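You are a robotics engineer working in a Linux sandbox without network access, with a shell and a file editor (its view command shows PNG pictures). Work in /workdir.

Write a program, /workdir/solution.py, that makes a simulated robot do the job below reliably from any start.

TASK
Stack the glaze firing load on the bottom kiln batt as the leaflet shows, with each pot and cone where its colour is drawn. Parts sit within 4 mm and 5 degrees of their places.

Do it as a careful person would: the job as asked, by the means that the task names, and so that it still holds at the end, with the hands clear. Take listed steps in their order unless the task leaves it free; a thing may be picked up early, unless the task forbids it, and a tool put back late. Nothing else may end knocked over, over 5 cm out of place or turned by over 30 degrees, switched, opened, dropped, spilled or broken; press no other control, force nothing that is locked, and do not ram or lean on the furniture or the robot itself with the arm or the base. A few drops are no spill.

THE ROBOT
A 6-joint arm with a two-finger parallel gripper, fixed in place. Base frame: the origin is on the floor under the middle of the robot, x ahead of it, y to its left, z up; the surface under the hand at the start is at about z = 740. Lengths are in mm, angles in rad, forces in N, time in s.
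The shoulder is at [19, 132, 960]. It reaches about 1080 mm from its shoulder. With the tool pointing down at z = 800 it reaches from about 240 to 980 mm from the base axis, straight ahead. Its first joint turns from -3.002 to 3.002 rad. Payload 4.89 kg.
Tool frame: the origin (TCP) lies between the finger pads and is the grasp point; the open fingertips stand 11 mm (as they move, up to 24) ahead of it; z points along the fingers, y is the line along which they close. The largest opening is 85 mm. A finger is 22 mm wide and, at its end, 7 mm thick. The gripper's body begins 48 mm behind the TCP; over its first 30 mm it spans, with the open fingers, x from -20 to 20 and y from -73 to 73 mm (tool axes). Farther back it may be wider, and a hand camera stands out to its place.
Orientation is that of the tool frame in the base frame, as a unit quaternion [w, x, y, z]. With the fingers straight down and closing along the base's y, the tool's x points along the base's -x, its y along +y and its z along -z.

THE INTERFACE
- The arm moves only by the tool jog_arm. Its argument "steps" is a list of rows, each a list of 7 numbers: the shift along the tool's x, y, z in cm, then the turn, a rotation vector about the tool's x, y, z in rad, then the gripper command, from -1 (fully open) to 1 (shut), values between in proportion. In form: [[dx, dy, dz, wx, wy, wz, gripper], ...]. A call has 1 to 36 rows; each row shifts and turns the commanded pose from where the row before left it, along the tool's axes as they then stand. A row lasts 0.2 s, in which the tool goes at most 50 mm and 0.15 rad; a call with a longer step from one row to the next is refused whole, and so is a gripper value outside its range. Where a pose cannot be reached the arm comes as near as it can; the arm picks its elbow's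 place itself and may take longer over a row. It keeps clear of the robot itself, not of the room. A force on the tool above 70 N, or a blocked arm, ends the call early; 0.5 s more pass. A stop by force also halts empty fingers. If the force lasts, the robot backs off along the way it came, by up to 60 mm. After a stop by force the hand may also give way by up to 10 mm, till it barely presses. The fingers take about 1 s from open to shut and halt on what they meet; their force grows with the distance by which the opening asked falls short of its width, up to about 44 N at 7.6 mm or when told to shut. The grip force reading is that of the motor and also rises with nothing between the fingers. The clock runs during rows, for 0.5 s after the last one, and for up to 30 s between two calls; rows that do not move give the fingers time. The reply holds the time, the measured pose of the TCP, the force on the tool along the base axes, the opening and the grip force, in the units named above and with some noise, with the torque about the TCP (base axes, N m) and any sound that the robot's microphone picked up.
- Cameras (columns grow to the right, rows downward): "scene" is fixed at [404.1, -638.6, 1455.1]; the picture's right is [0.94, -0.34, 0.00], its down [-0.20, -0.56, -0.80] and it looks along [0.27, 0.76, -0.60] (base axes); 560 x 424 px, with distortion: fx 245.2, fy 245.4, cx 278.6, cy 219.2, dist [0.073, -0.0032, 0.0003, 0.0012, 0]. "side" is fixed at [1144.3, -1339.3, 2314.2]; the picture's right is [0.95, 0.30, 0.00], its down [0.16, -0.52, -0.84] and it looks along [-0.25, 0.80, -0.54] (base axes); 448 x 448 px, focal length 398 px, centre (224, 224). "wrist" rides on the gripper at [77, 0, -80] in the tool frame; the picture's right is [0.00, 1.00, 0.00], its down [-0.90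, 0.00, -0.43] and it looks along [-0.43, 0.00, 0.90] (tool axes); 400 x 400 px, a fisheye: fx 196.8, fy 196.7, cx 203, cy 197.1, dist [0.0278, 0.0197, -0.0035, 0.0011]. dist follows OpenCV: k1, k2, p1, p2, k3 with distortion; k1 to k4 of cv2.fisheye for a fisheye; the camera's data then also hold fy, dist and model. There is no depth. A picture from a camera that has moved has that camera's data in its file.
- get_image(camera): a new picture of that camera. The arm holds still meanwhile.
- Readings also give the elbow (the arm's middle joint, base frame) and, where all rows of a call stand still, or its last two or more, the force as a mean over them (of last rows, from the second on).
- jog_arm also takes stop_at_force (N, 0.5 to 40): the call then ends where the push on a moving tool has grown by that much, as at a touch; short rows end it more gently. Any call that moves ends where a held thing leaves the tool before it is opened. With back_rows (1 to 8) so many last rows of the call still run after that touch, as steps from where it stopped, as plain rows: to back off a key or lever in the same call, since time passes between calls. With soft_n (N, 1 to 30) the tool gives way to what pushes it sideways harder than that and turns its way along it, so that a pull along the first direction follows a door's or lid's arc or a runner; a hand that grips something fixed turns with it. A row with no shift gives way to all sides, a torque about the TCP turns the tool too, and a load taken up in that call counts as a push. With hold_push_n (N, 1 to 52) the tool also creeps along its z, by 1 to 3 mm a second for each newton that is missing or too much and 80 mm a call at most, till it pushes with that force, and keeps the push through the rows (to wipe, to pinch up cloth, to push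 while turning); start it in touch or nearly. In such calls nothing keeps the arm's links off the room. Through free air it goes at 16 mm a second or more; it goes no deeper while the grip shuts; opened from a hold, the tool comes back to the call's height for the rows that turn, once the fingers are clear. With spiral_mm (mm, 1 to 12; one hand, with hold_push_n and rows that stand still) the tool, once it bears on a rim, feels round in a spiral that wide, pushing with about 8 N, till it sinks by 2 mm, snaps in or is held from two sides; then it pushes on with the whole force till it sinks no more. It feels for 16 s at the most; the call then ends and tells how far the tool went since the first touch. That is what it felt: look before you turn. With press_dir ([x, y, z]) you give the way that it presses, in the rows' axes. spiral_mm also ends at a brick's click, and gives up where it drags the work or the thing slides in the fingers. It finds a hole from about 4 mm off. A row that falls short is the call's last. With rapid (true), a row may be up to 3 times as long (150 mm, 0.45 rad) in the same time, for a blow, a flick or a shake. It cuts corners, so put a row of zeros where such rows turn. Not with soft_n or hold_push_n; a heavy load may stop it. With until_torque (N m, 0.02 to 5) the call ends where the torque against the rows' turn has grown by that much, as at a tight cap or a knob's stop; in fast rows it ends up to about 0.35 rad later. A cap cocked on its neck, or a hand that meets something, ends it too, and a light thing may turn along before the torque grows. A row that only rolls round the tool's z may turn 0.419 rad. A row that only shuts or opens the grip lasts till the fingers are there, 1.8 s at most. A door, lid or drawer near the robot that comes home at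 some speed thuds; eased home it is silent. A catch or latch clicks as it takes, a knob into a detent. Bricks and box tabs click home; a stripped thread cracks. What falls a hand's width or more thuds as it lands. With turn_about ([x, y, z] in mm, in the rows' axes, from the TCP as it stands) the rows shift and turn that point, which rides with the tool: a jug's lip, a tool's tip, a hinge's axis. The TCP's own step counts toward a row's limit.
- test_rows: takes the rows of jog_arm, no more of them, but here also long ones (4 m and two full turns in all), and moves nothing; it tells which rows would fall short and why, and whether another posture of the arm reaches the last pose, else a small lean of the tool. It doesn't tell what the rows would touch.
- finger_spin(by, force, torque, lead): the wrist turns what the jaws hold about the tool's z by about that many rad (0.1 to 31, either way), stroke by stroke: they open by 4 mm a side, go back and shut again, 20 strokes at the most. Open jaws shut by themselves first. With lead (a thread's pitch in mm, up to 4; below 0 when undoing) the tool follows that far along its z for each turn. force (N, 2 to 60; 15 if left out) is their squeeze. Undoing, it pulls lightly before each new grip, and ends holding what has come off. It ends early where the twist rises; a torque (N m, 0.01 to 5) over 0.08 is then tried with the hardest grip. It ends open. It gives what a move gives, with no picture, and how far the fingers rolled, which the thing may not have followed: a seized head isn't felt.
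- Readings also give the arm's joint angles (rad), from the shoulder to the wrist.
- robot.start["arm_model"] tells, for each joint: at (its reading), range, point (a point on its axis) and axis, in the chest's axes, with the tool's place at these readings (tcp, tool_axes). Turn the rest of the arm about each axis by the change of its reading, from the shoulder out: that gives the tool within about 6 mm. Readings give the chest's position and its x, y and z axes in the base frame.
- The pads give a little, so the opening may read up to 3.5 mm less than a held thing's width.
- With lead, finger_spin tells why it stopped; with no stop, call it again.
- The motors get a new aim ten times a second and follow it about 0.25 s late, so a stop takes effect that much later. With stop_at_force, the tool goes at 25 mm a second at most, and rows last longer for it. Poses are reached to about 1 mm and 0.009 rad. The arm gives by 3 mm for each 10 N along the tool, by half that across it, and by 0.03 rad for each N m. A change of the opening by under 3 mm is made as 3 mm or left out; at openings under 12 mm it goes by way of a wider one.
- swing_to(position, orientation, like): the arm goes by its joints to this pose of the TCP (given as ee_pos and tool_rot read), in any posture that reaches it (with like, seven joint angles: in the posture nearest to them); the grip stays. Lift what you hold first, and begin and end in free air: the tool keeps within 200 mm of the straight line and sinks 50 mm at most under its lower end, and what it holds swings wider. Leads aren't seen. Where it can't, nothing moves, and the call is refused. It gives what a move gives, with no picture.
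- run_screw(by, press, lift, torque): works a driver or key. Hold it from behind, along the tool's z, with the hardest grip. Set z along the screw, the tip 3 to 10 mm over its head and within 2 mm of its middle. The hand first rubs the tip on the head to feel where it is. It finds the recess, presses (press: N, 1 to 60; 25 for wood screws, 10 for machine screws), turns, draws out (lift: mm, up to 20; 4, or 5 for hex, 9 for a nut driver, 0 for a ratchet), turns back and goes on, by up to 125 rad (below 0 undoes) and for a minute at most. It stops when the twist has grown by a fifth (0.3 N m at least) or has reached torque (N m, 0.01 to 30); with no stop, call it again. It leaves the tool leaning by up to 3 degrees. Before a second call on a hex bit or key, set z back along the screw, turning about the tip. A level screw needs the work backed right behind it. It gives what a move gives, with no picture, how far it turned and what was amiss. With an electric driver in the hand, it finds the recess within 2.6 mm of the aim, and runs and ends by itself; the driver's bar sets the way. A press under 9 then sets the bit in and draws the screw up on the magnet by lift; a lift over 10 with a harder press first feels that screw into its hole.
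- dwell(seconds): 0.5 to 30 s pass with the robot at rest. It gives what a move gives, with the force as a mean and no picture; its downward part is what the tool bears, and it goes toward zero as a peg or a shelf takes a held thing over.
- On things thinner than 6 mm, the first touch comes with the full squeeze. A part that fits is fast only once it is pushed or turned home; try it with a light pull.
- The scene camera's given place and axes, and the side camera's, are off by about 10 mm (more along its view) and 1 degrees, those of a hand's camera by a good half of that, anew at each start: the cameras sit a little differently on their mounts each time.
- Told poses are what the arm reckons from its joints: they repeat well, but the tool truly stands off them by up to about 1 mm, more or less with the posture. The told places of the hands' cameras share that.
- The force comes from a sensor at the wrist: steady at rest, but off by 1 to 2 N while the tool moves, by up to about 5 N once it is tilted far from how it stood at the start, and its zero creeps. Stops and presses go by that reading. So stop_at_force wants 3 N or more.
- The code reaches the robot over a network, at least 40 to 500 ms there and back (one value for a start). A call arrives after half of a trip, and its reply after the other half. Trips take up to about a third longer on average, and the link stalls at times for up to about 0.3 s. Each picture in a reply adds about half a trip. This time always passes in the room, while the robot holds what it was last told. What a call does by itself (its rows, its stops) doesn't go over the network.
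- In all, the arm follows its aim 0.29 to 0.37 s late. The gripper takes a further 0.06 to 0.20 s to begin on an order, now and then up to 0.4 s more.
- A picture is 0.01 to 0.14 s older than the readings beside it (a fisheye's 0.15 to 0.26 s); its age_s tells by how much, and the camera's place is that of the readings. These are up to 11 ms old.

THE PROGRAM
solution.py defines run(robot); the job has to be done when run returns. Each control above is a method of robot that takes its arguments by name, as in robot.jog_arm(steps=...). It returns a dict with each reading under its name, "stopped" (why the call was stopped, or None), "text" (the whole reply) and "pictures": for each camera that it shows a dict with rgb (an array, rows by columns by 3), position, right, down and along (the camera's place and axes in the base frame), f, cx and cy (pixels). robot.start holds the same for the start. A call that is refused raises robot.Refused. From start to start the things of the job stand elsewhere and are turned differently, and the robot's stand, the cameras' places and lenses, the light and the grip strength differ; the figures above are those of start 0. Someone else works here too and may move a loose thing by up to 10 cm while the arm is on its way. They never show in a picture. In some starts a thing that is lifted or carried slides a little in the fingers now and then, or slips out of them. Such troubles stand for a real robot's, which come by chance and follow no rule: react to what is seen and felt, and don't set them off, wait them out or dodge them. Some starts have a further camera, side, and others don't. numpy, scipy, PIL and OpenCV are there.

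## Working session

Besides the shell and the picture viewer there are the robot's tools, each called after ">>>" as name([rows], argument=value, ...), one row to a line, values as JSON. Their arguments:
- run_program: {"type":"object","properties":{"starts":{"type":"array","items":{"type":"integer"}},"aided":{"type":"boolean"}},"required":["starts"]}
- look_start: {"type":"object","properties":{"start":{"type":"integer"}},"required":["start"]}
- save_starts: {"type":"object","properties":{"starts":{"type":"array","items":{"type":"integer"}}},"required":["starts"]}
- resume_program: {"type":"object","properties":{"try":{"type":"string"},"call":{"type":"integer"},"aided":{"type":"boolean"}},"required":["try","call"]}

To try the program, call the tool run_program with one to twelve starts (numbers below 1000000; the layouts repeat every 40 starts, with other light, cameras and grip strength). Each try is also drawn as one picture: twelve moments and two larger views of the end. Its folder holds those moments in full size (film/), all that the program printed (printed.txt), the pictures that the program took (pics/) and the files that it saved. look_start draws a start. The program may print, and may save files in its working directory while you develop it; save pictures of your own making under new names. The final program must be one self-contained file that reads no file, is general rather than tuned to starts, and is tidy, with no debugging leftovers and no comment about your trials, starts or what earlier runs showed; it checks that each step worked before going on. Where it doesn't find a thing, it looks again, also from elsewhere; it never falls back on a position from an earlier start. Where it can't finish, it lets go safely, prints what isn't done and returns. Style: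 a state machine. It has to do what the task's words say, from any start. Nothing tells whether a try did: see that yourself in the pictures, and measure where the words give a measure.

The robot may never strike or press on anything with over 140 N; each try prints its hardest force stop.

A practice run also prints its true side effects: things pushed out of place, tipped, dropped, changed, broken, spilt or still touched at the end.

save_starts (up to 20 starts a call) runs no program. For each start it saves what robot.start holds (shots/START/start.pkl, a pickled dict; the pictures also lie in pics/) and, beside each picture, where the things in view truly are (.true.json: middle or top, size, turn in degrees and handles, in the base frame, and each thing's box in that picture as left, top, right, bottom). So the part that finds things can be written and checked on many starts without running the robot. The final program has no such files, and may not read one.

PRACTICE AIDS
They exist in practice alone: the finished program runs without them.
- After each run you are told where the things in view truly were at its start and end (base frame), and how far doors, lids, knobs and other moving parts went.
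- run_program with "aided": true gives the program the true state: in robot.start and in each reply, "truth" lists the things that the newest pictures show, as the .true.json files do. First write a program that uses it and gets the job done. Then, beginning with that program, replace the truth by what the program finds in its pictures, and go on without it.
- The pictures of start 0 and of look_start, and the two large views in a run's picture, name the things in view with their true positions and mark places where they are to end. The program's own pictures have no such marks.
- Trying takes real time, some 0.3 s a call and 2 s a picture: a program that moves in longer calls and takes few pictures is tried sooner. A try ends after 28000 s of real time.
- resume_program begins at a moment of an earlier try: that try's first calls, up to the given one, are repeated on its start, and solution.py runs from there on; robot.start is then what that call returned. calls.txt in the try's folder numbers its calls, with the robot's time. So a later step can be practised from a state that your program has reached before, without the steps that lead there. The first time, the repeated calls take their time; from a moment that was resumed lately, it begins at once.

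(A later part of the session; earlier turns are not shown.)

>>> run_program(starts=[2236,2235,2226,2208,2221,2218,2211,2238], aided=true)

```text
start 2236: the program ran to its end; ended at 980 s after 375 calls; force stops 0; side effects: none; picture: runs/028_start2236/film.png
truly, at the start (base frame, mm): bottom kiln batt middle [776.0, 98.0, 750.0], turned -90.0 degrees; kiln prop middle [541.0, -293.0, 776.0], turned 85.0 degrees; round setter middle [985.0, -256.0, 754.0], turned 34.0 degrees; kiln prop middle [613.0, -145.0, 776.0], turned 48.0 degrees; round setter middle [955.0, -180.0, 754.0], turned 90.0 degrees; kiln prop middle [712.0, -92.0, 785.0], turned 90.0 degrees; round setter middle [970.0, -62.0, 754.0], turned 36.0 degrees; blue thumb pot middle [863.0, -72.0, 771.0], turned -82.0 degrees; yellow thumb pot middle [782.0, -195.0, 771.0], turned 129.0 degrees; teal thumb pot middle [861.0, -253.0, 771.0], turned 66.0 degrees; pink thumb pot middle [874.0, -180.0, 771.0], turned 90.0 degrees; green thumb pot middle [793.0, -92.0, 771.0], turned 90.0 degrees; perforated shelf middle [783.0, 377.0, 773.0], turned 92.0 degrees; cone holder middle [984.0, 310.0, 757.0], turned -59.0 degrees; red firing cone middle [898.0, 440.0, 779.0], turned 92.0 degrees; white firing cone middle [902.0, 320.0, 779.0], turned 92.0 degrees
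truly, at the end (base frame, mm): bottom kiln batt middle [776.0, 98.0, 750.0], turned -90.0 degrees; kiln prop middle [718.0, 185.0, 788.0], turned 136.0 degrees; round setter middle [808.0, 156.0, 757.0], turned 90.0 degrees; kiln prop middle [835.0, 97.0, 788.0], turned 72.0 degrees; round setter middle [740.0, 96.0, 757.0], turned 146.0 degrees; kiln prop middle [719.0, 9.0, 788.0], turned 94.0 degrees; round setter middle [808.0, 36.0, 757.0], turned 43.0 degrees; blue thumb pot middle [808.0, 157.0, 779.0], turned -68.0 degrees; yellow thumb pot middle [741.0, 96.0, 779.0], turned 146.0 degrees; teal thumb pot middle [809.0, 36.0, 779.0], turned 93.0 degrees; pink thumb pot middle [812.0, 162.0, 848.0], turned 119.0 degrees; green thumb pot middle [812.0, 31.0, 848.0], turned 95.0 degrees; perforated shelf middle [776.0, 96.0, 822.0], turned -90.0 degrees; cone holder middle [729.0, 95.0, 834.0], turned -90.0 degrees; red firing cone middle [729.0, 132.0, 860.0], turned 151.0 degrees; white firing cone middle [729.0, 95.0, 860.0], turned 30.0 degrees
carry: the cone can't be set down in this grip
The load is stacked.
calls 375 real 1784 cpu 193

start 2235: the program ran to its end; ended at 541 s after 199 calls; force stops 0; side effects: none; picture: runs/028_start2235/film.png
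truly, at the start (base frame, mm): bottom kiln batt middle [857.0, 118.0, 750.0], turned 129.0 degrees; kiln prop middle [654.0, -283.0, 785.0], turned 173.0 degrees; round setter middle [924.0, -302.0, 754.0], turned -32.0 degrees; kiln prop middle [581.0, -263.0, 776.0], turned 151.0 degrees; round setter middle [953.0, -192.0, 754.0], turned -145.0 degrees; kiln prop middle [658.0, 41.0, 776.0], turned -142.0 degrees; round setter middle [905.0, -92.0, 754.0], turned 90.0 degrees; blue thumb pot middle [820.0, -105.0, 771.0], turned 49.0 degrees; yellow thumb pot middle [743.0, -224.0, 771.0], turned -132.0 degrees; teal thumb pot middle [737.0, -302.0, 771.0], turned 40.0 degrees; pink thumb pot middle [824.0, -180.0, 771.0], turned 90.0 degrees; green thumb pot middle [824.0, -255.0, 771.0], turned -23.0 degrees; perforated shelf middle [748.0, 397.0, 773.0], turned 90.0 degrees; cone holder middle [933.0, 355.0, 757.0], turned -56.0 degrees; red firing cone middle [865.0, 456.0, 779.0], turned 90.0 degrees; white firing cone middle [865.0, 336.0, 779.0], turned 90.0 degrees
truly, at the end (base frame, mm): bottom kiln batt middle [857.0, 118.0, 750.0], turned 129.0 degrees; kiln prop middle [654.0, -283.0, 785.0], turned 173.0 degrees; round setter middle [885.0, 139.0, 757.0], turned 0.0 degrees; kiln prop middle [581.0, -263.0, 776.0], turned 151.0 degrees; round setter middle [953.0, -192.0, 754.0], turned -145.0 degrees; kiln prop middle [658.0, 41.0, 776.0], turned -142.0 degrees; round setter middle [870.0, 50.0, 757.0], turned 103.0 degrees; blue thumb pot middle [820.0, -105.0, 771.0], turned 49.0 degrees; yellow thumb pot middle [743.0, -224.0, 771.0], turned -132.0 degrees; teal thumb pot middle [737.0, -302.0, 771.0], turned 40.0 degrees; pink thumb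 pot middle [824.0, -180.0, 771.0], turned 90.0 degrees; green thumb pot middle [824.0, -255.0, 771.0], turned -23.0 degrees; perforated shelf middle [748.0, 397.0, 773.0], turned 90.0 degrees; cone holder middle [933.0, 355.0, 757.0], turned -56.0 degrees; red firing cone middle [865.0, 456.0, 779.0], turned 90.0 degrees; white firing cone middle [865.0, 336.0, 779.0], turned 90.0 degrees
Not done: step 2: white setter at [60.0, 32.0] on the batt
Not done: step 3: blue pot at [-60.0, 32.0] on the batt
Not done: step 3: yellow pot at [0.0, -36.0] on the batt
Not done: step 3: teal pot at [60.0, 32.0] on the batt
Not done: step 4: white prop at [0.0, 58.0] on the batt
Not done: step 4: white prop at [-88.0, -58.0] on the batt
Not done: step 4: white prop at [88.0, -58.0] on the batt
Not done: step 5: white shelf at [0.0, 0.0] on the batt
Not done: step 6: pink pot at [-66.0, 36.0] on the shelf
Not done: step 6: green pot at [66.0, 36.0] on the shelf
Not done: step 7: terracotta holder at [0.0, -48.0] on the shelf
Not done: step 8: red cone at [-36.0, 0.0] on the holder
Not done: step 8: white cone at [0.0, 0.0] on the holder
Not done: step 8: grey cone at [36.0, 0.0] on the holder
calls 199 real 938 cpu 135

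start 2226: the program ran to its end; ended at 901 s after 343 calls; force stops 0; side effects: none; picture: runs/028_start2226/film.png
truly, at the start (base frame, mm): bottom kiln batt middle [870.0, 76.0, 750.0], turned 160.0 degrees; kiln prop middle [551.0, -340.0, 776.0], turned -35.0 degrees; round setter middle [992.0, -332.0, 754.0], turned -77.0 degrees; kiln prop middle [730.0, -226.0, 785.0], turned -170.0 degrees; round setter middle [864.0, -123.0, 754.0], turned -17.0 degrees; kiln prop middle [716.0, -77.0, 776.0], turned 114.0 degrees; round setter middle [965.0, -197.0, 754.0], turned 4.0 degrees; blue thumb pot middle [796.0, -235.0, 771.0], turned 27.0 degrees; yellow thumb pot middle [802.0, -333.0, 771.0], turned 92.0 degrees; teal thumb pot middle [913.0, -316.0, 771.0], turned 44.0 degrees; pink thumb pot middle [880.0, -242.0, 771.0], turned 92.0 degrees; green thumb pot middle [780.0, -161.0, 771.0], turned 119.0 degrees; perforated shelf middle [770.0, 333.0, 773.0], turned 92.0 degrees; cone holder middle [960.0, 425.0, 757.0], turned 106.0 degrees; red firing cone middle [885.0, 398.0, 779.0], turned 92.0 degrees; white firing cone middle [890.0, 278.0, 779.0], turned 92.0 degrees
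truly, at the end (base frame, mm): bottom kiln batt middle [870.0, 76.0, 750.0], turned 160.0 degrees; kiln prop middle [972.0, 101.0, 788.0], turned 8.0 degrees; round setter middle [882.0, 110.0, 757.0], turned 6.0 degrees; kiln prop middle [806.0, 159.0, 788.0], turned -138.0 degrees; round setter middle [914.0, 25.0, 757.0], turned -9.0 degrees; kiln prop middle [850.0, 21.0, 788.0], turned 94.0 degrees; round setter middle [802.0, 65.0, 757.0], turned 23.0 degrees; blue thumb pot middle [916.0, 24.0, 779.0], turned 54.0 degrees; yellow thumb pot middle [882.0, 108.0, 779.0], turned 130.0 degrees; teal thumb pot middle [803.0, 65.0, 779.0], turned 68.0 degrees; pink thumb pot middle [919.0, 18.0, 848.0], turned 115.0 degrees; green thumb pot middle [796.0, 62.0, 848.0], turned 130.0 degrees; perforated shelf middle [870.0, 74.0, 822.0], turned 161.0 degrees; cone holder middle [885.0, 119.0, 834.0], turned 161.0 degrees; red firing cone middle [920.0, 106.0, 860.0], turned 42.0 degrees; white firing cone middle [886.0, 117.0, 860.0], turned 41.0 degrees
The load is stacked.
calls 343 real 1643 cpu 169

start 2208: the program ran to its end; ended at 1137 s after 431 calls; force stops 0; side effects: none; picture: runs/028_start2208/film.png
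truly, at the start (base frame, mm): bottom kiln batt middle [841.0, 116.0, 750.0], turned 3.0 degrees; kiln prop middle [598.0, -283.0, 776.0], turned 40.0 degrees; round setter middle [956.0, -268.0, 754.0], turned 90.0 degrees; kiln prop middle [685.0, -162.0, 785.0], turned 7.0 degrees; round setter middle [956.0, -180.0, 754.0], turned 90.0 degrees; kiln prop middle [682.0, -98.0, 785.0], turned 64.0 degrees; round setter middle [952.0, -52.0, 754.0], turned 18.0 degrees; blue thumb pot middle [870.0, -82.0, 771.0], turned -53.0 degrees; yellow thumb pot middle [794.0, -268.0, 771.0], turned 90.0 degrees; teal thumb pot middle [875.0, -268.0, 771.0], turned 90.0 degrees; pink thumb pot middle [875.0, -180.0, 771.0], turned 90.0 degrees; green thumb pot middle [775.0, -158.0, 771.0], turned 86.0 degrees; perforated shelf middle [769.0, 429.0, 773.0], turned 87.0 degrees; cone holder middle [995.0, 427.0, 757.0], turned -163.0 degrees; red firing cone middle [889.0, 483.0, 779.0], turned 87.0 degrees; white firing cone middle [883.0, 363.0, 779.0], turned 87.0 degrees
truly, at the end (base frame, mm): bottom kiln batt middle [841.0, 116.0, 750.0], turned 3.0 degrees; kiln prop middle [839.0, 173.0, 788.0], turned 86.0 degrees; round setter middle [781.0, 145.0, 757.0], turned 120.0 degrees; kiln prop middle [932.0, 61.0, 788.0], turned 27.0 degrees; round setter middle [901.0, 151.0, 757.0], turned 115.0 degrees; kiln prop middle [757.0, 54.0, 788.0], turned 85.0 degrees; round setter middle [844.0, 79.0, 757.0], turned 20.0 degrees; blue thumb pot middle [781.0, 145.0, 779.0], turned -38.0 degrees; yellow thumb pot middle [843.0, 79.0, 779.0], turned 110.0 degrees; teal thumb pot middle [901.0, 150.0, 779.0], turned 115.0 degrees; pink thumb pot middle [775.0, 149.0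, 848.0], turned 108.0 degrees; green thumb pot middle [906.0, 154.0, 848.0], turned 107.0 degrees; perforated shelf middle [842.0, 115.0, 822.0], turned 3.0 degrees; cone holder middle [842.0, 68.0, 834.0], turned -177.0 degrees; red firing cone middle [808.0, 68.0, 860.0], turned 125.0 degrees; white firing cone middle [841.0, 66.0, 860.0], turned 3.0 degrees
pick: the hand didn't get down to the pot freely
The load is stacked.
calls 431 real 2126 cpu 152

start 2221: the program ran to its end; ended at 882 s after 356 calls; force stops 0; side effects: none; picture: runs/028_start2221/film.png
truly, at the start (base frame, mm): bottom kiln batt middle [806.0, 135.0, 750.0], turned 180.0 degrees; kiln prop middle [558.0, -215.0, 776.0], turned -131.0 degrees; round setter middle [917.0, -244.0, 754.0], turned -127.0 degrees; kiln prop middle [474.0, -96.0, 776.0], turned 156.0 degrees; round setter middle [924.0, -141.0, 754.0], turned -76.0 degrees; kiln prop middle [655.0, 227.0, 776.0], turned -143.0 degrees; round setter middle [809.0, -3.0, 752.0], turned 8.0 degrees; blue thumb pot middle [728.0, -24.0, 771.0], turned -6.0 degrees; yellow thumb pot middle [729.0, -224.0, 771.0], turned 88.0 degrees; teal thumb pot middle [810.0, -226.0, 771.0], turned 88.0 degrees; pink thumb pot middle [842.0, -137.0, 771.0], turned 156.0 degrees; green thumb pot middle [729.0, -144.0, 771.0], turned -126.0 degrees; perforated shelf middle [724.0, 421.0, 773.0], turned 100.0 degrees; cone holder middle [939.0, 509.0, 757.0], turned -76.0 degrees; red firing cone middle [828.0, 501.0, 779.0], turned 100.0 degrees; white firing cone middle [850.0, 383.0, 779.0], turned 100.0 degrees
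truly, at the end (base frame, mm): bottom kiln batt middle [806.0, 135.0, 750.0], turned 180.0 degrees; kiln prop middle [895.0, 192.0, 788.0], turned -94.0 degrees; kiln prop middle [806.0, 77.0, 788.0], turned 166.0 degrees; round setter middle [745.0, 103.0, 757.0], turned -66.0 degrees; kiln prop middle [719.0, 193.0, 788.0], turned -148.0 degrees; round setter middle [866.0, 103.0, 757.0], turned 10.0 degrees; blue thumb pot middle [866.0, 102.0, 779.0], turned 5.0 degrees; teal thumb pot middle [746.0, 103.0, 779.0], turned 108.0 degrees; pink thumb pot middle [872.0, 98.0, 848.0], turned 179.0 degrees; green thumb pot middle [742.0, 99.0, 848.0], turned -111.0 degrees; perforated shelf middle [807.0, 135.0, 822.0], turned 179.0 degrees; cone holder middle [807.0, 183.0, 834.0], turned -1.0 degrees; red firing cone middle [844.0, 181.0, 860.0], turned 61.0 degrees; white firing cone middle [809.0, 181.0, 860.0], turned 60.0 degrees; grey firing cone middle [771.0, 182.0, 860.0], turned 58.0 degrees; ware board middle [798.0, 434.0, 754.0], turned 100.0 degrees
The load is stacked.
calls 356 real 1617 cpu 153

start 2218: the program ran to its end; ended at 831 s after 336 calls; force stops 0; side effects: none; picture: runs/028_start2218/film.png
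truly, at the start (base frame, mm): bottom kiln batt middle [529.0, 624.0, 750.0], turned -135.0 degrees; kiln prop middle [728.0, 257.0, 785.0], turned -119.0 degrees; round setter middle [898.0, 492.0, 754.0], turned 49.0 degrees; kiln prop middle [695.0, 315.0, 785.0], turned -80.0 degrees; round setter middle [786.0, 614.0, 754.0], turned -91.0 degrees; kiln prop middle [534.0, 446.0, 776.0], turned -91.0 degrees; round setter middle [795.0, 437.0, 754.0], turned 99.0 degrees; blue thumb pot middle [719.0, 518.0, 771.0], turned 135.0 degrees; yellow thumb pot middle [777.0, 319.0, 771.0], turned 135.0 degrees; teal thumb pot middle [715.0, 395.0, 771.0], turned -86.0 degrees; pink thumb pot middle [860.0, 373.0, 771.0], turned -19.0 degrees; green thumb pot middle [641.0, 474.0, 771.0], turned 65.0 degrees; perforated shelf middle [316.0, 749.0, 773.0], turned 137.0 degrees; cone holder middle [440.0, 948.0, 757.0], turned 16.0 degrees; red firing cone middle [352.0, 875.0, 779.0], turned 137.0 degrees; white firing cone middle [440.0, 793.0, 779.0], turned 137.0 degrees
truly, at the end (base frame, mm): bottom kiln batt middle [529.0, 624.0, 750.0], turned -135.0 degrees; kiln prop middle [551.0, 727.0, 788.0], turned -79.0 degrees; round setter middle [505.0, 650.0, 757.0], turned 116.0 degrees; kiln prop middle [426.0, 604.0, 788.0], turned -48.0 degrees; round setter middle [594.0, 644.0, 757.0], turned -82.0 degrees; kiln prop middle [570.0, 584.0, 788.0], turned -76.0 degrees; round setter middle [509.0, 560.0, 757.0], turned 117.0 degrees; blue thumb pot middle [595.0, 645.0, 779.0], turned 142.0 degrees; yellow thumb pot middle [504.0, 651.0, 779.0], turned 166.0 degrees; teal thumb pot middle [510.0, 560.0, 779.0], turned -63.0 degrees; pink thumb pot middle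 [602.0, 645.0, 848.0], turned 6.0 degrees; green thumb pot middle [508.0, 553.0, 848.0], turned 69.0 degrees; perforated shelf middle [530.0, 625.0, 822.0], turned -135.0 degrees; cone holder middle [497.0, 658.0, 834.0], turned 44.0 degrees; red firing cone middle [524.0, 683.0, 860.0], turned 105.0 degrees; white firing cone middle [499.0, 659.0, 860.0], turned 105.0 degrees
The load is stacked.
calls 336 real 1540 cpu 173

start 2211: the program ran to its end; ended at 825 s after 322 calls; force stops 0; side effects: none; picture: runs/028_start2211/film.png
truly, at the start (base frame, mm): bottom kiln batt middle [859.0, 102.0, 750.0], turned -96.0 degrees; kiln prop middle [519.0, -301.0, 776.0], turned 80.0 degrees; round setter middle [909.0, -260.0, 754.0], turned 137.0 degrees; kiln prop middle [690.0, -174.0, 785.0], turned 36.0 degrees; round setter middle [941.0, -171.0, 754.0], turned 3.0 degrees; kiln prop middle [643.0, 174.0, 776.0], turned -44.0 degrees; round setter middle [907.0, -90.0, 754.0], turned 87.0 degrees; blue thumb pot middle [815.0, -101.0, 771.0], turned 136.0 degrees; yellow thumb pot middle [737.0, -258.0, 771.0], turned 87.0 degrees; teal thumb pot middle [818.0, -262.0, 771.0], turned 87.0 degrees; pink thumb pot middle [822.0, -174.0, 771.0], turned 87.0 degrees; green thumb pot middle [732.0, -109.0, 771.0], turned -55.0 degrees; perforated shelf middle [702.0, 373.0, 773.0], turned 91.0 degrees; cone holder middle [919.0, 446.0, 757.0], turned -63.0 degrees; red firing cone middle [817.0, 436.0, 779.0], turned 91.0 degrees; white firing cone middle [820.0, 316.0, 779.0], turned 91.0 degrees
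truly, at the end (base frame, mm): bottom kiln batt middle [859.0, 102.0, 750.0], turned -96.0 degrees; kiln prop middle [916.0, 95.0, 788.0], turned 131.0 degrees; round setter middle [897.0, 157.0, 757.0], turned 163.0 degrees; kiln prop middle [792.0, 21.0, 788.0], turned 49.0 degrees; round setter middle [823.0, 106.0, 757.0], turned 18.0 degrees; kiln prop middle [811.0, 196.0, 788.0], turned -43.0 degrees; round setter middle [884.0, 39.0, 757.0], turned 98.0 degrees; blue thumb pot middle [898.0, 158.0, 779.0], turned 157.0 degrees; yellow thumb pot middle [823.0, 105.0, 779.0], turned 111.0 degrees; teal thumb pot middle [884.0, 38.0, 779.0], turned 101.0 degrees; pink thumb pot middle [901.0, 163.0, 848.0], turned 119.0 degrees; green thumb pot middle [886.0, 31.0, 848.0], turned -40.0 degrees; perforated shelf middle [859.0, 102.0, 822.0], turned -97.0 degrees; cone holder middle [811.0, 107.0, 834.0], turned -97.0 degrees; red firing cone middle [815.0, 140.0, 860.0], turned 25.0 degrees; white firing cone middle [812.0, 105.0, 860.0], turned 23.0 degrees
The load is stacked.
calls 322 real 1537 cpu 163

start 2238: the program ran to its end; ended at 782 s after 325 calls; force stops 0; side effects: none; picture: runs/028_start2238/film.png
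truly, at the start (base frame, mm): bottom kiln batt middle [815.0, 24.0, 750.0], turned -166.0 degrees; kiln prop middle [707.0, -346.0, 785.0], turned -104.0 degrees; round setter middle [951.0, -325.0, 754.0], turned -21.0 degrees; kiln prop middle [596.0, -238.0, 776.0], turned -178.0 degrees; round setter middle [964.0, -244.0, 754.0], turned -10.0 degrees; kiln prop middle [710.0, -152.0, 785.0], turned 92.0 degrees; round setter middle [953.0, -142.0, 754.0], turned 92.0 degrees; blue thumb pot middle [862.0, -160.0, 771.0], turned 77.0 degrees; yellow thumb pot middle [777.0, -289.0, 771.0], turned -128.0 degrees; teal thumb pot middle [879.0, -321.0, 771.0], turned 92.0 degrees; pink thumb pot middle [893.0, -241.0, 771.0], turned -169.0 degrees; green thumb pot middle [778.0, -210.0, 771.0], turned -33.0 degrees; perforated shelf middle [785.0, 302.0, 773.0], turned 94.0 degrees; cone holder middle [957.0, 318.0, 757.0], turned 89.0 degrees; red firing cone middle [898.0, 370.0, 779.0], turned 94.0 degrees; white firing cone middle [907.0, 251.0, 779.0], turned 94.0 degrees
truly, at the end (base frame, mm): bottom kiln batt middle [815.0, 24.0, 750.0], turned -166.0 degrees; kiln prop middle [887.0, 101.0, 788.0], turned -70.0 degrees; round setter middle [806.0, 58.0, 757.0], turned 33.0 degrees; kiln prop middle [716.0, 59.0, 788.0], turned -150.0 degrees; round setter middle [764.0, -22.0, 757.0], turned 54.0 degrees; kiln prop middle [829.0, -33.0, 788.0], turned 123.0 degrees; round setter middle [881.0, 7.0, 757.0], turned 99.0 degrees; blue thumb pot middle [882.0, 7.0, 779.0], turned 90.0 degrees; yellow thumb pot middle [807.0, 59.0, 779.0], turned -98.0 degrees; teal thumb pot middle [765.0, -22.0, 779.0], turned 104.0 degrees; pink thumb pot middle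 [888.0, 5.0, 848.0], turned -145.0 degrees; green thumb pot middle [761.0, -27.0, 848.0], turned -15.0 degrees; perforated shelf middle [816.0, 23.0, 822.0], turned -166.0 degrees; cone holder middle [804.0, 68.0, 834.0], turned 14.0 degrees; red firing cone middle [842.0, 76.0, 860.0], turned 74.0 degrees; white firing cone middle [806.0, 68.0, 860.0], turned 76.0 degrees
The load is stacked.
calls 325 real 1409 cpu 137
```

```bash
cd /workdir; sed -n 1,200p runs/028_start2235/notes.txt | cut -c1-220
```

```text
  0    0 == OVERVIEW
 13   39 plates <856.5 117.9 740.0 y129.4 t0.0> <747.2 397.0 769.7 y89.7 t0.0> <602.6 77.2 743.5 y88.6 t60.0> 0.59 0.53 0.42
 13   39 == CALIBRATE
 21   69 plates <856.7 117.5 740.0 y129.4 t0.0> <747.6 396.9 769.2 y89.7 t0.0> <602.6 77.4 743.6 y88.6 t60.0> 0.67 0.57 [3.67 0.50 -3.96 0.61 0.03 0.04] [0.01 0.04]
 21   69 == READ
 26   88 read (blue yellow teal pink green) (red white grey) [[138.00 73.00 63.00] [178.00 168.00 149.00] [95.00 91.00 84.00]]
 26   88 == SURVEY
 46  144 camera [3.45 0.24 -3.70 0.58 0.06 0.01] <856.7 117.5 740.0 y129.4 t0.0> <747.4 396.5 769.2 y89.7 t0.0>
 46  147 boards (<789.7 -179.7 740.0 y90.1 t0.0> 0.58) (<822.7 396.0 740.0 y89.6 t0.0> 0.56)
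 46  147 recheck white shelf <747.4 396.5 769.2 y89.7 t0.0> 0.71 1528 0.71
 46  147 found white shelf <747.4 396.5 769.0 y89.7 t0.0> 0.70 1528 True
 46  154 found blue pot <819.8 -105.6 749.0 y94.6 t0.0> 0.47 587 True
 46  154 candidates blue pot (<819.8 -105.9 749.0 y93.1 t0.5> 0.62 0.77) (<815.0 -104.1 820.8 y77.3 t172.4> 0.28 0.68) (<819.9 -105.8 749.0 y74.2 t0.3> 0.60 0.79)
 46  162 found yellow pot <742.9 -224.6 749.0 y119.0 t0.0> 0.46 613 True
 46  162 candidates yellow pot (<743.0 -224.3 748.1 y121.6 t0.7> 0.58 0.85) (<741.7 -224.5 824.8 y77.1 t178.5> 0.34 0.61) (<743.0 -224.4 748.0 y43.7 t0.7> 0.58 0.84)
 46  176 found teal pot <736.8 -302.4 749.0 y111.9 t0.0> 0.44 554 True
 46  176 candidates teal pot (<737.0 -302.1 748.2 y87.9 t0.8> 0.54 0.86) (<732.8 -298.6 819.3 y120.7 t171.9> 0.27 0.79) (<737.0 -302.1 748.2 y115.8 t0.8> 0.54 0.86)
 46  186 found pink pot <824.3 -180.4 749.0 y163.6 t0.0> 0.44 513 True
 46  186 candidates pink pot (<822.2 -179.5 825.4 y83.2 t175.7> 0.35 0.71) (<824.5 -180.7 748.3 y149.6 t0.4> 0.59 0.76)
 46  198 found green pot <823.8 -255.5 749.0 y107.6 t0.0> 0.45 593 True
 46  198 candidates green pot (<824.2 -255.3 748.4 y156.0 t0.8> 0.56 0.81) (<823.4 -255.8 816.1 y92.9 t179.1> 0.28 0.85) (<824.1 -255.3 748.4 y110.9 t0.7> 0.53 0.86) (<821.4 -252.1 818.2 y71.1 t173.3> 0.25 0.83)
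 46  210 found terracotta holder <932.9 354.4 749.0 y123.6 t0.0> 0.67 1021 True
 46  210 candidates terracotta holder (<933.1 354.4 764.8 y123.5 t178.4> 0.66 0.92) (<933.3 354.5 748.7 y123.6 t0.8> 0.73 0.94) (<929.7 352.0 754.0 y123.4 t98.9> 0.34 0.76) (<913.2 384.5 748.7 y123.7 t0.5> 0.49 0.62) (<9
 46  220 found white setter <923.6 -302.5 749.0 y96.5 t0.0> 0.45 440 True
 46  221 found white setter <905.3 -92.4 749.0 y57.3 t0.0> 0.37 472 True
 46  238 outline setter 109 (0.64 <906.0 -93.8 759.8 y88.6 t180.0>) (0.61 <924.9 -304.3 759.8 y88.6 t180.0>) (0.49 <951.7 -190.9 759.8 y88.6 t180.0>) (0.45 <924.9 -304.3 740.0 y88.6 t0.0>)
 46  238 found white setter <923.6 -302.5 749.0 y96.5 t0.0> 0.45 440 True
 46  238 found white setter <905.3 -92.4 749.0 y57.3 t0.0> 0.37 472 True
 46  238 candidates white setter (<923.7 -302.7 748.9 y95.6 t1.4> 0.65 0.70) (<923.6 -302.2 760.3 y76.3 t177.6> 0.70 0.70) (<905.3 -92.4 749.1 y57.0 t0.4> 0.62 0.59) (<905.3 -92.2 760.2 y133.9 t177.6> 0.63 0.58) (<905.3 
 46  253 found white prop <657.6 40.2 740.0 y84.4 t0.0> 0.40 577 True
 46  253 found white prop <580.7 -263.4 740.0 y76.6 t0.0> 0.35 557 True
 46  322 outline prop 101 (0.41 <580.8 -262.9 740.0 y88.6 t0.0>) (0.40 <655.3 -282.7 749.0 y88.6 t0.0>) (0.25 <528.9 540.4 753.0 y-166.4 t90.0>) (0.25 <657.3 41.4 740.0 y88.6 t0.0>)
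 46  322 found white prop <653.9 -283.5 749.0 y142.2 t0.0> 0.47 532 True
 46  322 found white prop <657.7 40.2 740.0 y-50.9 t0.0> 0.42 579 True
 46  322 found white prop <580.7 -263.4 740.0 y76.6 t0.0> 0.35 557 True
 46  322 candidates white prop (<515.8 541.7 749.1 y-170.8 t83.1> 0.38 0.56) (<657.8 40.0 740.2 y98.2 t0.2> 0.55 0.76) (<580.6 -263.5 740.3 y75.9 t0.3> 0.55 0.65) (<580.7 -263.4 740.3 y93.7 t0.1> 0.54 0.66) (<654.0 -283.
 46  324 found red cone <862.7 455.8 749.0 y90.9 t0.0> 0.63 264 True
 46  324 candidates red cone (<862.6 455.8 749.6 y90.9 t0.2> 0.67 0.97)
 46  325 found white cone <861.9 335.8 749.0 y88.8 t0.0> 0.59 321 True
 46  325 candidates white cone (<861.9 335.7 751.2 y88.4 t0.1> 0.69 0.92)
 46  327 found grey cone <862.3 395.7 749.0 y-29.0 t0.0> 0.50 305 True
 46  327 candidates grey cone (<861.8 395.8 750.6 y-28.4 t0.8> 0.59 0.83)
 46  327 == CHOOSE
 46  330 plan step 2: white setter at [-60.0, 32.0] on the batt <905.3 -92.4 749.0 y57.3 t0.0> 0.63 (2.00 None 0.00 7.00 0.00 [-0.27 1.08 0.87 1.95 1.57 -1.01])
 46  330 == LOCATE
 48  362 locate [0.10 0.10 0.00] 0.74 0.33 93 (0.75 0.85 0.34)
 48  362 == PICK
 51  371 gripped <0.5 0.2 -0.4 y0.3 t0.3> [0.10 0.80 4.00] 50.80 34.10
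 53  380 == CARRY
 54  388 == PLACE
 55  389 in hand True [-0.60 0.13 0.01] 0.06 0.55 74 50.80
 55  390 track batt <0.1 0.1 0.0 y0.1 t0.0> 0.58 231
 56  401 touch True [0.34 -0.00 0.01] [-0.40 0.20 1.00]
 56  401 == RELEASE
 58  405 == CHECK
 59  406 track batt <-0.1 -0.3 0.0 y-0.1 t0.0> 0.67 271
 59  406 check <-1.2 0.9 0.0 y-62.3 t0.0> 0.59 93
 59  406 == CHOOSE
 59  408 plan step 2: white setter at [0.0, -36.0] on the batt <923.6 -302.5 749.0 y96.5 t0.0> 0.87 (2.00 None 0.00 7.00 0.28 [-0.53 1.14 0.83 2.20 1.41 -0.62])
 59  408 == LOCATE
 61  415 locate [0.28 0.10 0.00] 0.77 0.67 96 (0.66 0.85 0.68)
 61  415 == PICK
 64  424 gripped <-0.3 -0.1 -0.7 y-0.0 t0.2> [-0.70 -0.40 2.30] 50.40 33.30
 66  430 == CARRY
 67  438 == PLACE
 68  440 in hand True [-0.66 0.15 0.00] 0.08 0.54 75 50.40
 68  440 track batt <-0.2 -0.1 -0.0 y0.0 t0.0> 0.82 242
 69  447 touch True [0.40 -0.18 -0.00] [-1.50 -0.30 2.70]
 69  447 == RELEASE
 71  451 == CHECK
 72  452 track batt <0.1 0.3 -0.0 y-0.0 t0.0> 0.82 267
 72  452 check <-1.4 0.6 -0.0 y-2.7 t0.0> 0.57 96
 72  452 == CHOOSE
 72  452 == SURVEY
 92  511 recheck white shelf <747.2 396.5 769.1 y89.6 t0.3> 0.55 1752 0.54
 92  511 recheck blue pot <821.4 -106.3 747.6 y102.8 t0.9> 0.46 126 0.44
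 92  512 recheck yellow pot <743.0 -224.1 748.4 y117.8 t0.5> 0.45 508 0.43
 92  512 recheck teal pot <736.8 -301.8 748.1 y115.6 t0.6> 0.50 453 0.47
 92  512 recheck pink pot <823.5 -180.0 748.2 y171.8 t1.3> 0.42 445 0.40
 92  513 recheck green pot <823.9 -255.1 748.6 y121.6 t0.4> 0.50 478 0.48
 92  513 recheck terracotta holder <934.3 354.3 748.5 y122.8 t1.7> 0.58 454 0.56
 92  513 recheck white prop <653.7 -283.1 748.6 y133.1 t0.5> 0.45 393 0.44
 92  513 recheck white prop <657.2 39.9 740.4 y-22.1 t0.9> 0.53 88 0.50
 92  514 recheck white prop <580.4 -263.5 740.3 y41.0 t0.3> 0.49 444 0.48
 92  514 recheck red cone <860.8 454.6 750.2 y81.3 t2.7> 0.61 232 0.58
 92  514 recheck white cone <861.4 335.4 752.3 y86.7 t1.0> 0.50 168 0.43
 92  514 recheck grey cone <860.5 396.1 750.3 y-28.7 t4.1> 0.38 158 0.37
 92  518 outline setter 119 (0.26 <616.4 618.5 750.8 y88.6 t180.0>) (0.25 <575.5 664.5 750.8 y88.6 t180.0>) (0.24 <959.6 -194.1 750.8 y88.6 t180.0>) (0.23 <941.7 -187.7 759.8 y88.6 t180.0>)
 92  518 candidates white setter
 92  518 == CHOOSE
 92  518 == SURVEY
112  592 recheck white shelf <747.4 396.5 769.1 y89.6 t0.1> 0.73 1193 0.73
112  592 recheck blue pot <820.1 -105.3 749.0 y145.5 t0.4> 0.53 351 0.51
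112  593 recheck yellow pot <743.2 -224.0 748.3 y158.5 t1.2> 0.46 372 0.43
112  593 recheck teal pot <736.9 -302.3 748.6 y100.3 t0.7> 0.48 475 0.47
112  593 recheck pink pot <824.0 -179.7 748.5 y-175.2 t1.0> 0.51 436 0.49
112  594 recheck green pot <823.6 -254.6 748.4 y102.0 t1.5> 0.57 388 0.55
112  594 recheck terracotta holder <932.8 354.1 749.1 y123.5 t0.7> 0.67 563 0.67
112  594 recheck white prop <654.0 -283.6 748.7 y126.0 t0.2> 0.61 184 0.60
112  594 recheck white prop <657.5 39.1 740.0 y-45.8 t1.2> 0.39 186 0.40
112  594 recheck white prop <581.0 -263.0 740.8 y97.2 t0.3> 0.49 235 0.48
112  595 recheck red cone <862.4 455.6 749.5 y89.3 t0.4> 0.58 259 0.57
112  595 recheck white cone <863.0 335.5 751.4 y86.4 t1.2> 0.51 266 0.47
112  595 recheck grey cone <862.3 395.8 750.0 y-30.1 t0.3> 0.44 290 0.43
112  600 outline setter 112 (0.38 <950.6 -193.9 759.8 y88.6 t180.0>) (0.35 <953.6 -194.0 740.0 y88.6 t0.0>) (0.30 <567.1 565.7 740.0 y88.6 t0.0>) (0.27 <682.8 634.9 750.8 y88.6 t180.0>)
112  600 candidates white setter
112  600 == CHOOSE
112  600 == SURVEY
132  688 recheck white shelf <747.5 396.7 769.4 y89.7 t0.0> 0.56 1462 0.55
132  688 recheck blue pot <820.0 -104.8 749.1 y87.7 t1.0> 0.51 329 0.50
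132  689 recheck yellow pot <743.4 -224.0 748.4 y124.6 t1.0> 0.47 464 0.46
132  689 recheck teal pot <736.9 -302.0 748.7 y121.1 t0.7> 0.49 482 0.49
132  689 recheck pink pot <824.1 -180.3 748.9 y149.0 t0.3> 0.46 406 0.46
132  690 recheck green pot <823.9 -255.7 748.3 y112.1 t0.4> 0.57 414 0.54
132  690 recheck terracotta holder <933.3 354.7 749.2 y123.5 t1.7> 0.71 525 0.70
132  690 recheck white prop <653.9 -283.3 749.2 y146.6 t0.2> 0.49 498 0.48
132  691 recheck white prop <657.5 40.3 740.7 y-44.4 t0.5> 0.51 247 0.50
132  691 recheck white prop <580.4 -263.2 740.4 y80.3 t0.5> 0.51 381 0.50
132  691 recheck red cone <862.5 455.9 751.3 y93.8 t0.4> 0.50 212 0.49
132  691 recheck white cone <862.6 335.6 752.0 y89.6 t1.0> 0.52 218 0.52
132  691 recheck grey cone <860.4 397.8 751.6 y-18.8 t2.0> 0.41 212 0.41
132  695 outline setter 122 (0.46 <956.7 -191.0 750.8 y88.6 t180.0>) (0.26 <747.2 -287.9 750.8 y88.6 t180.0>) (0.24 <616.3 615.5 750.8 y88.6 t180.0>) (0.22 <679.2 611.0 750.8 y88.6 t180.0>)
132  695 candidates white setter (<440.0 760.7 777.7 y84.4 t31.3> 0.34 0.71) (<435.2 757.6 789.5 y91.8 t155.5> 0.53 0.70)
132  695 == CHOOSE
132  695 == SURVEY
152  766 recheck white shelf <747.2 396.4 769.0 y89.7 t0.1> 0.53 1404 0.53
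152  767 recheck blue pot <819.8 -105.5 748.8 y74.5 t0.2> 0.48 364 0.48
152  767 recheck yellow pot <742.8 -224.0 748.1 y124.4 t1.0> 0.49 415 0.46
152  767 recheck teal pot <736.5 -301.9 748.4 y92.0 t1.5> 0.43 460 0.43
152  768 recheck pink pot <824.1 -179.9 748.4 y-174.3 t0.7> 0.48 414 0.47
152  768 recheck green pot <823.5 -254.2 748.4 y94.5 t2.1> 0.57 419 0.52
152  768 recheck terracotta holder <933.1 354.6 748.8 y123.8 t1.5> 0.64 820 0.63
152  769 recheck white prop <653.9 -283.9 749.1 y146.0 t0.5> 0.50 389 0.49
152  769 recheck white prop <657.1 39.9 740.3 y-52.0 t0.4> 0.56 166 0.55
152  769 recheck white prop <580.7 -263.4 740.4 y41.6 t0.3> 0.55 436 0.53
152  769 recheck red cone <862.1 456.1 749.1 y91.4 t0.7> 0.55 266 0.55
152  770 recheck white cone <861.1 336.1 750.3 y92.0 t1.8> 0.44 282 0.44
152  770 recheck grey cone <862.1 395.7 749.4 y-29.3 t1.5> 0.41 212 0.40
152  773 outline setter 122 (0.41 <956.7 -191.0 750.8 y88.6 t180.0>) (0.28 <455.4 784.5 740.0 y88.6 t0.0>) (0.25 <570.3 574.6 740.0 y88.6 t0.0>) (0.23 <530.9 557.6 750.8 y88.6 t180.0>)
152  773 candidates white setter
152  773 == CHOOSE
152  773 == SURVEY
172  831 recheck white shelf <747.3 396.4 769.0 y89.6 t0.3> 0.56 1753 0.55
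172  831 recheck blue pot <819.7 -105.2 749.9 y92.8 t1.2> 0.44 172 0.41
172  832 recheck yellow pot <742.9 -224.1 748.6 y120.5 t0.4> 0.45 506 0.44
172  832 recheck teal pot <736.9 -301.7 748.3 y72.4 t0.8> 0.51 451 0.48
172  832 recheck pink pot <823.7 -180.0 748.5 y165.2 t0.6> 0.41 448 0.41
172  833 recheck green pot <823.7 -254.9 748.9 y102.7 t0.6> 0.49 477 0.49
172  833 recheck terracotta holder <934.7 354.2 748.2 y123.2 t1.8> 0.57 454 0.56
172  833 recheck white prop <653.9 -283.0 748.6 y126.0 t0.6> 0.45 392 0.43
172  833 recheck white prop <657.3 43.1 742.9 y-44.9 t2.3> 0.50 92 0.48
172  834 recheck white prop <580.3 -263.5 740.4 y52.5 t0.5> 0.50 446 0.49
172  834 recheck red cone <861.0 454.8 750.2 y81.7 t2.7> 0.61 235 0.60
172  834 recheck white cone <862.1 335.5 752.3 y87.2 t0.3> 0.54 180 0.50
172  834 recheck grey cone <860.4 396.0 749.4 y-29.4 t5.6> 0.37 161 0.35
172  837 outline setter 122 (0.34 <962.7 -191.2 740.0 y88.6 t0.0>) (0.25 <575.4 661.5 750.8 y88.6 t180.0>) (0.25 <616.4 618.5 750.8 y88.6 t180.0>) (0.24 <589.1 730.2 750.8 y88.6 t180.0>)
172  837 candidates white setter
172  837 == CHOOSE
172  837 == SURVEY
192  907 recheck white shelf <747.4 396.8 769.0 y89.6 t0.1> 0.64 1205 0.64
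192  907 recheck blue pot <819.9 -105.2 749.0 y57.0 t0.4> 0.54 349 0.52
192  907 recheck yellow pot <743.0 -223.9 748.3 y140.3 t1.0> 0.47 369 0.44
192  907 recheck teal pot <736.9 -302.1 748.5 y57.7 t0.7> 0.49 483 0.47
192  908 recheck pink pot <823.7 -179.9 748.5 y167.7 t0.9> 0.51 437 0.49
192  908 recheck green pot <823.2 -254.6 748.4 y122.9 t1.4> 0.57 387 0.55
192  908 recheck terracotta holder <933.0 354.2 749.1 y123.7 t0.9> 0.64 559 0.63
192  908 recheck white prop <653.8 -283.5 749.2 y85.1 t0.1> 0.62 183 0.61
192  908 recheck white prop <657.7 38.3 739.6 y-52.0 t2.4> 0.43 182 0.41
192  908 recheck white prop <580.9 -262.8 741.1 y115.7 t0.3> 0.50 235 0.49
192  908 recheck red cone <862.4 456.0 749.3 y86.8 t0.3> 0.57 267 0.56
192  909 recheck white cone <862.9 335.7 751.7 y86.5 t1.2> 0.48 266 0.44
192  909 recheck grey cone <862.4 396.0 750.3 y-30.7 t0.5> 0.42 290 0.40
192  911 outline setter 117 (0.37 <950.6 -193.9 759.8 y88.6 t180.0>) (0.36 <953.6 -194.0 740.0 y88.6 t0.0>) (0.29 <519.0 563.9 750.8 y88.6 t180.0>) (0.29 <546.0 563.2 740.0 y88.6 t0.0>)
192  911 candidates white setter
192  911 == CHOOSE
192  911 == INSPECT
198  933 track batt <-0.1 -0.1 -0.0 y-0.0 t0.0> 0.80 986
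198  933 review step 2: white setter at [-60.0, 32.0] on the batt <-1.0 0.9 0.0 y7.5 t0.0> 0.57 287
198  934 review step 2: white setter at [0.0, -36.0] on the batt <-1.1 0.5 0.0 y-3.5 t0.0> 0.57 286
198  934 == CHOOSE
198  934 == FINISH
198 PRINT Not done: step 2: white setter at [60.0, 32.0] on the batt
198 PRINT Not done: step 3: blue pot at [-60.0, 32.0] on the batt
198 PRINT Not done: step 3: yellow pot at [0.0, -36.0] on the batt
198 PRINT Not done: step 3: teal pot at [60.0, 32.0] on the batt
198 PRINT Not done: step 4: white prop at [0.0, 58.0] on the batt
198 PRINT Not done: step 4: white prop at [-88.0, -58.0] on the batt
198 PRINT Not done: step 4: white prop at [88.0, -58.0] on the batt
198 PRINT Not done: step 5: white shelf at [0.0, 0.0] on the batt
198 PRINT Not done: step 6: pink pot at [-66.0, 36.0] on the shelf
198 PRINT Not done: step 6: green pot at [66.0, 36.0] on the shelf
198 PRINT Not done: step 7: terracotta holder at [0.0, -48.0] on the shelf
198 PRINT Not done: step 8: red cone at [-36.0, 0.0] on the holder
198 PRINT Not done: step 8: white cone at [0.0, 0.0] on the holder
198 PRINT Not done: step 8: grey cone at [36.0, 0.0] on the holder
```

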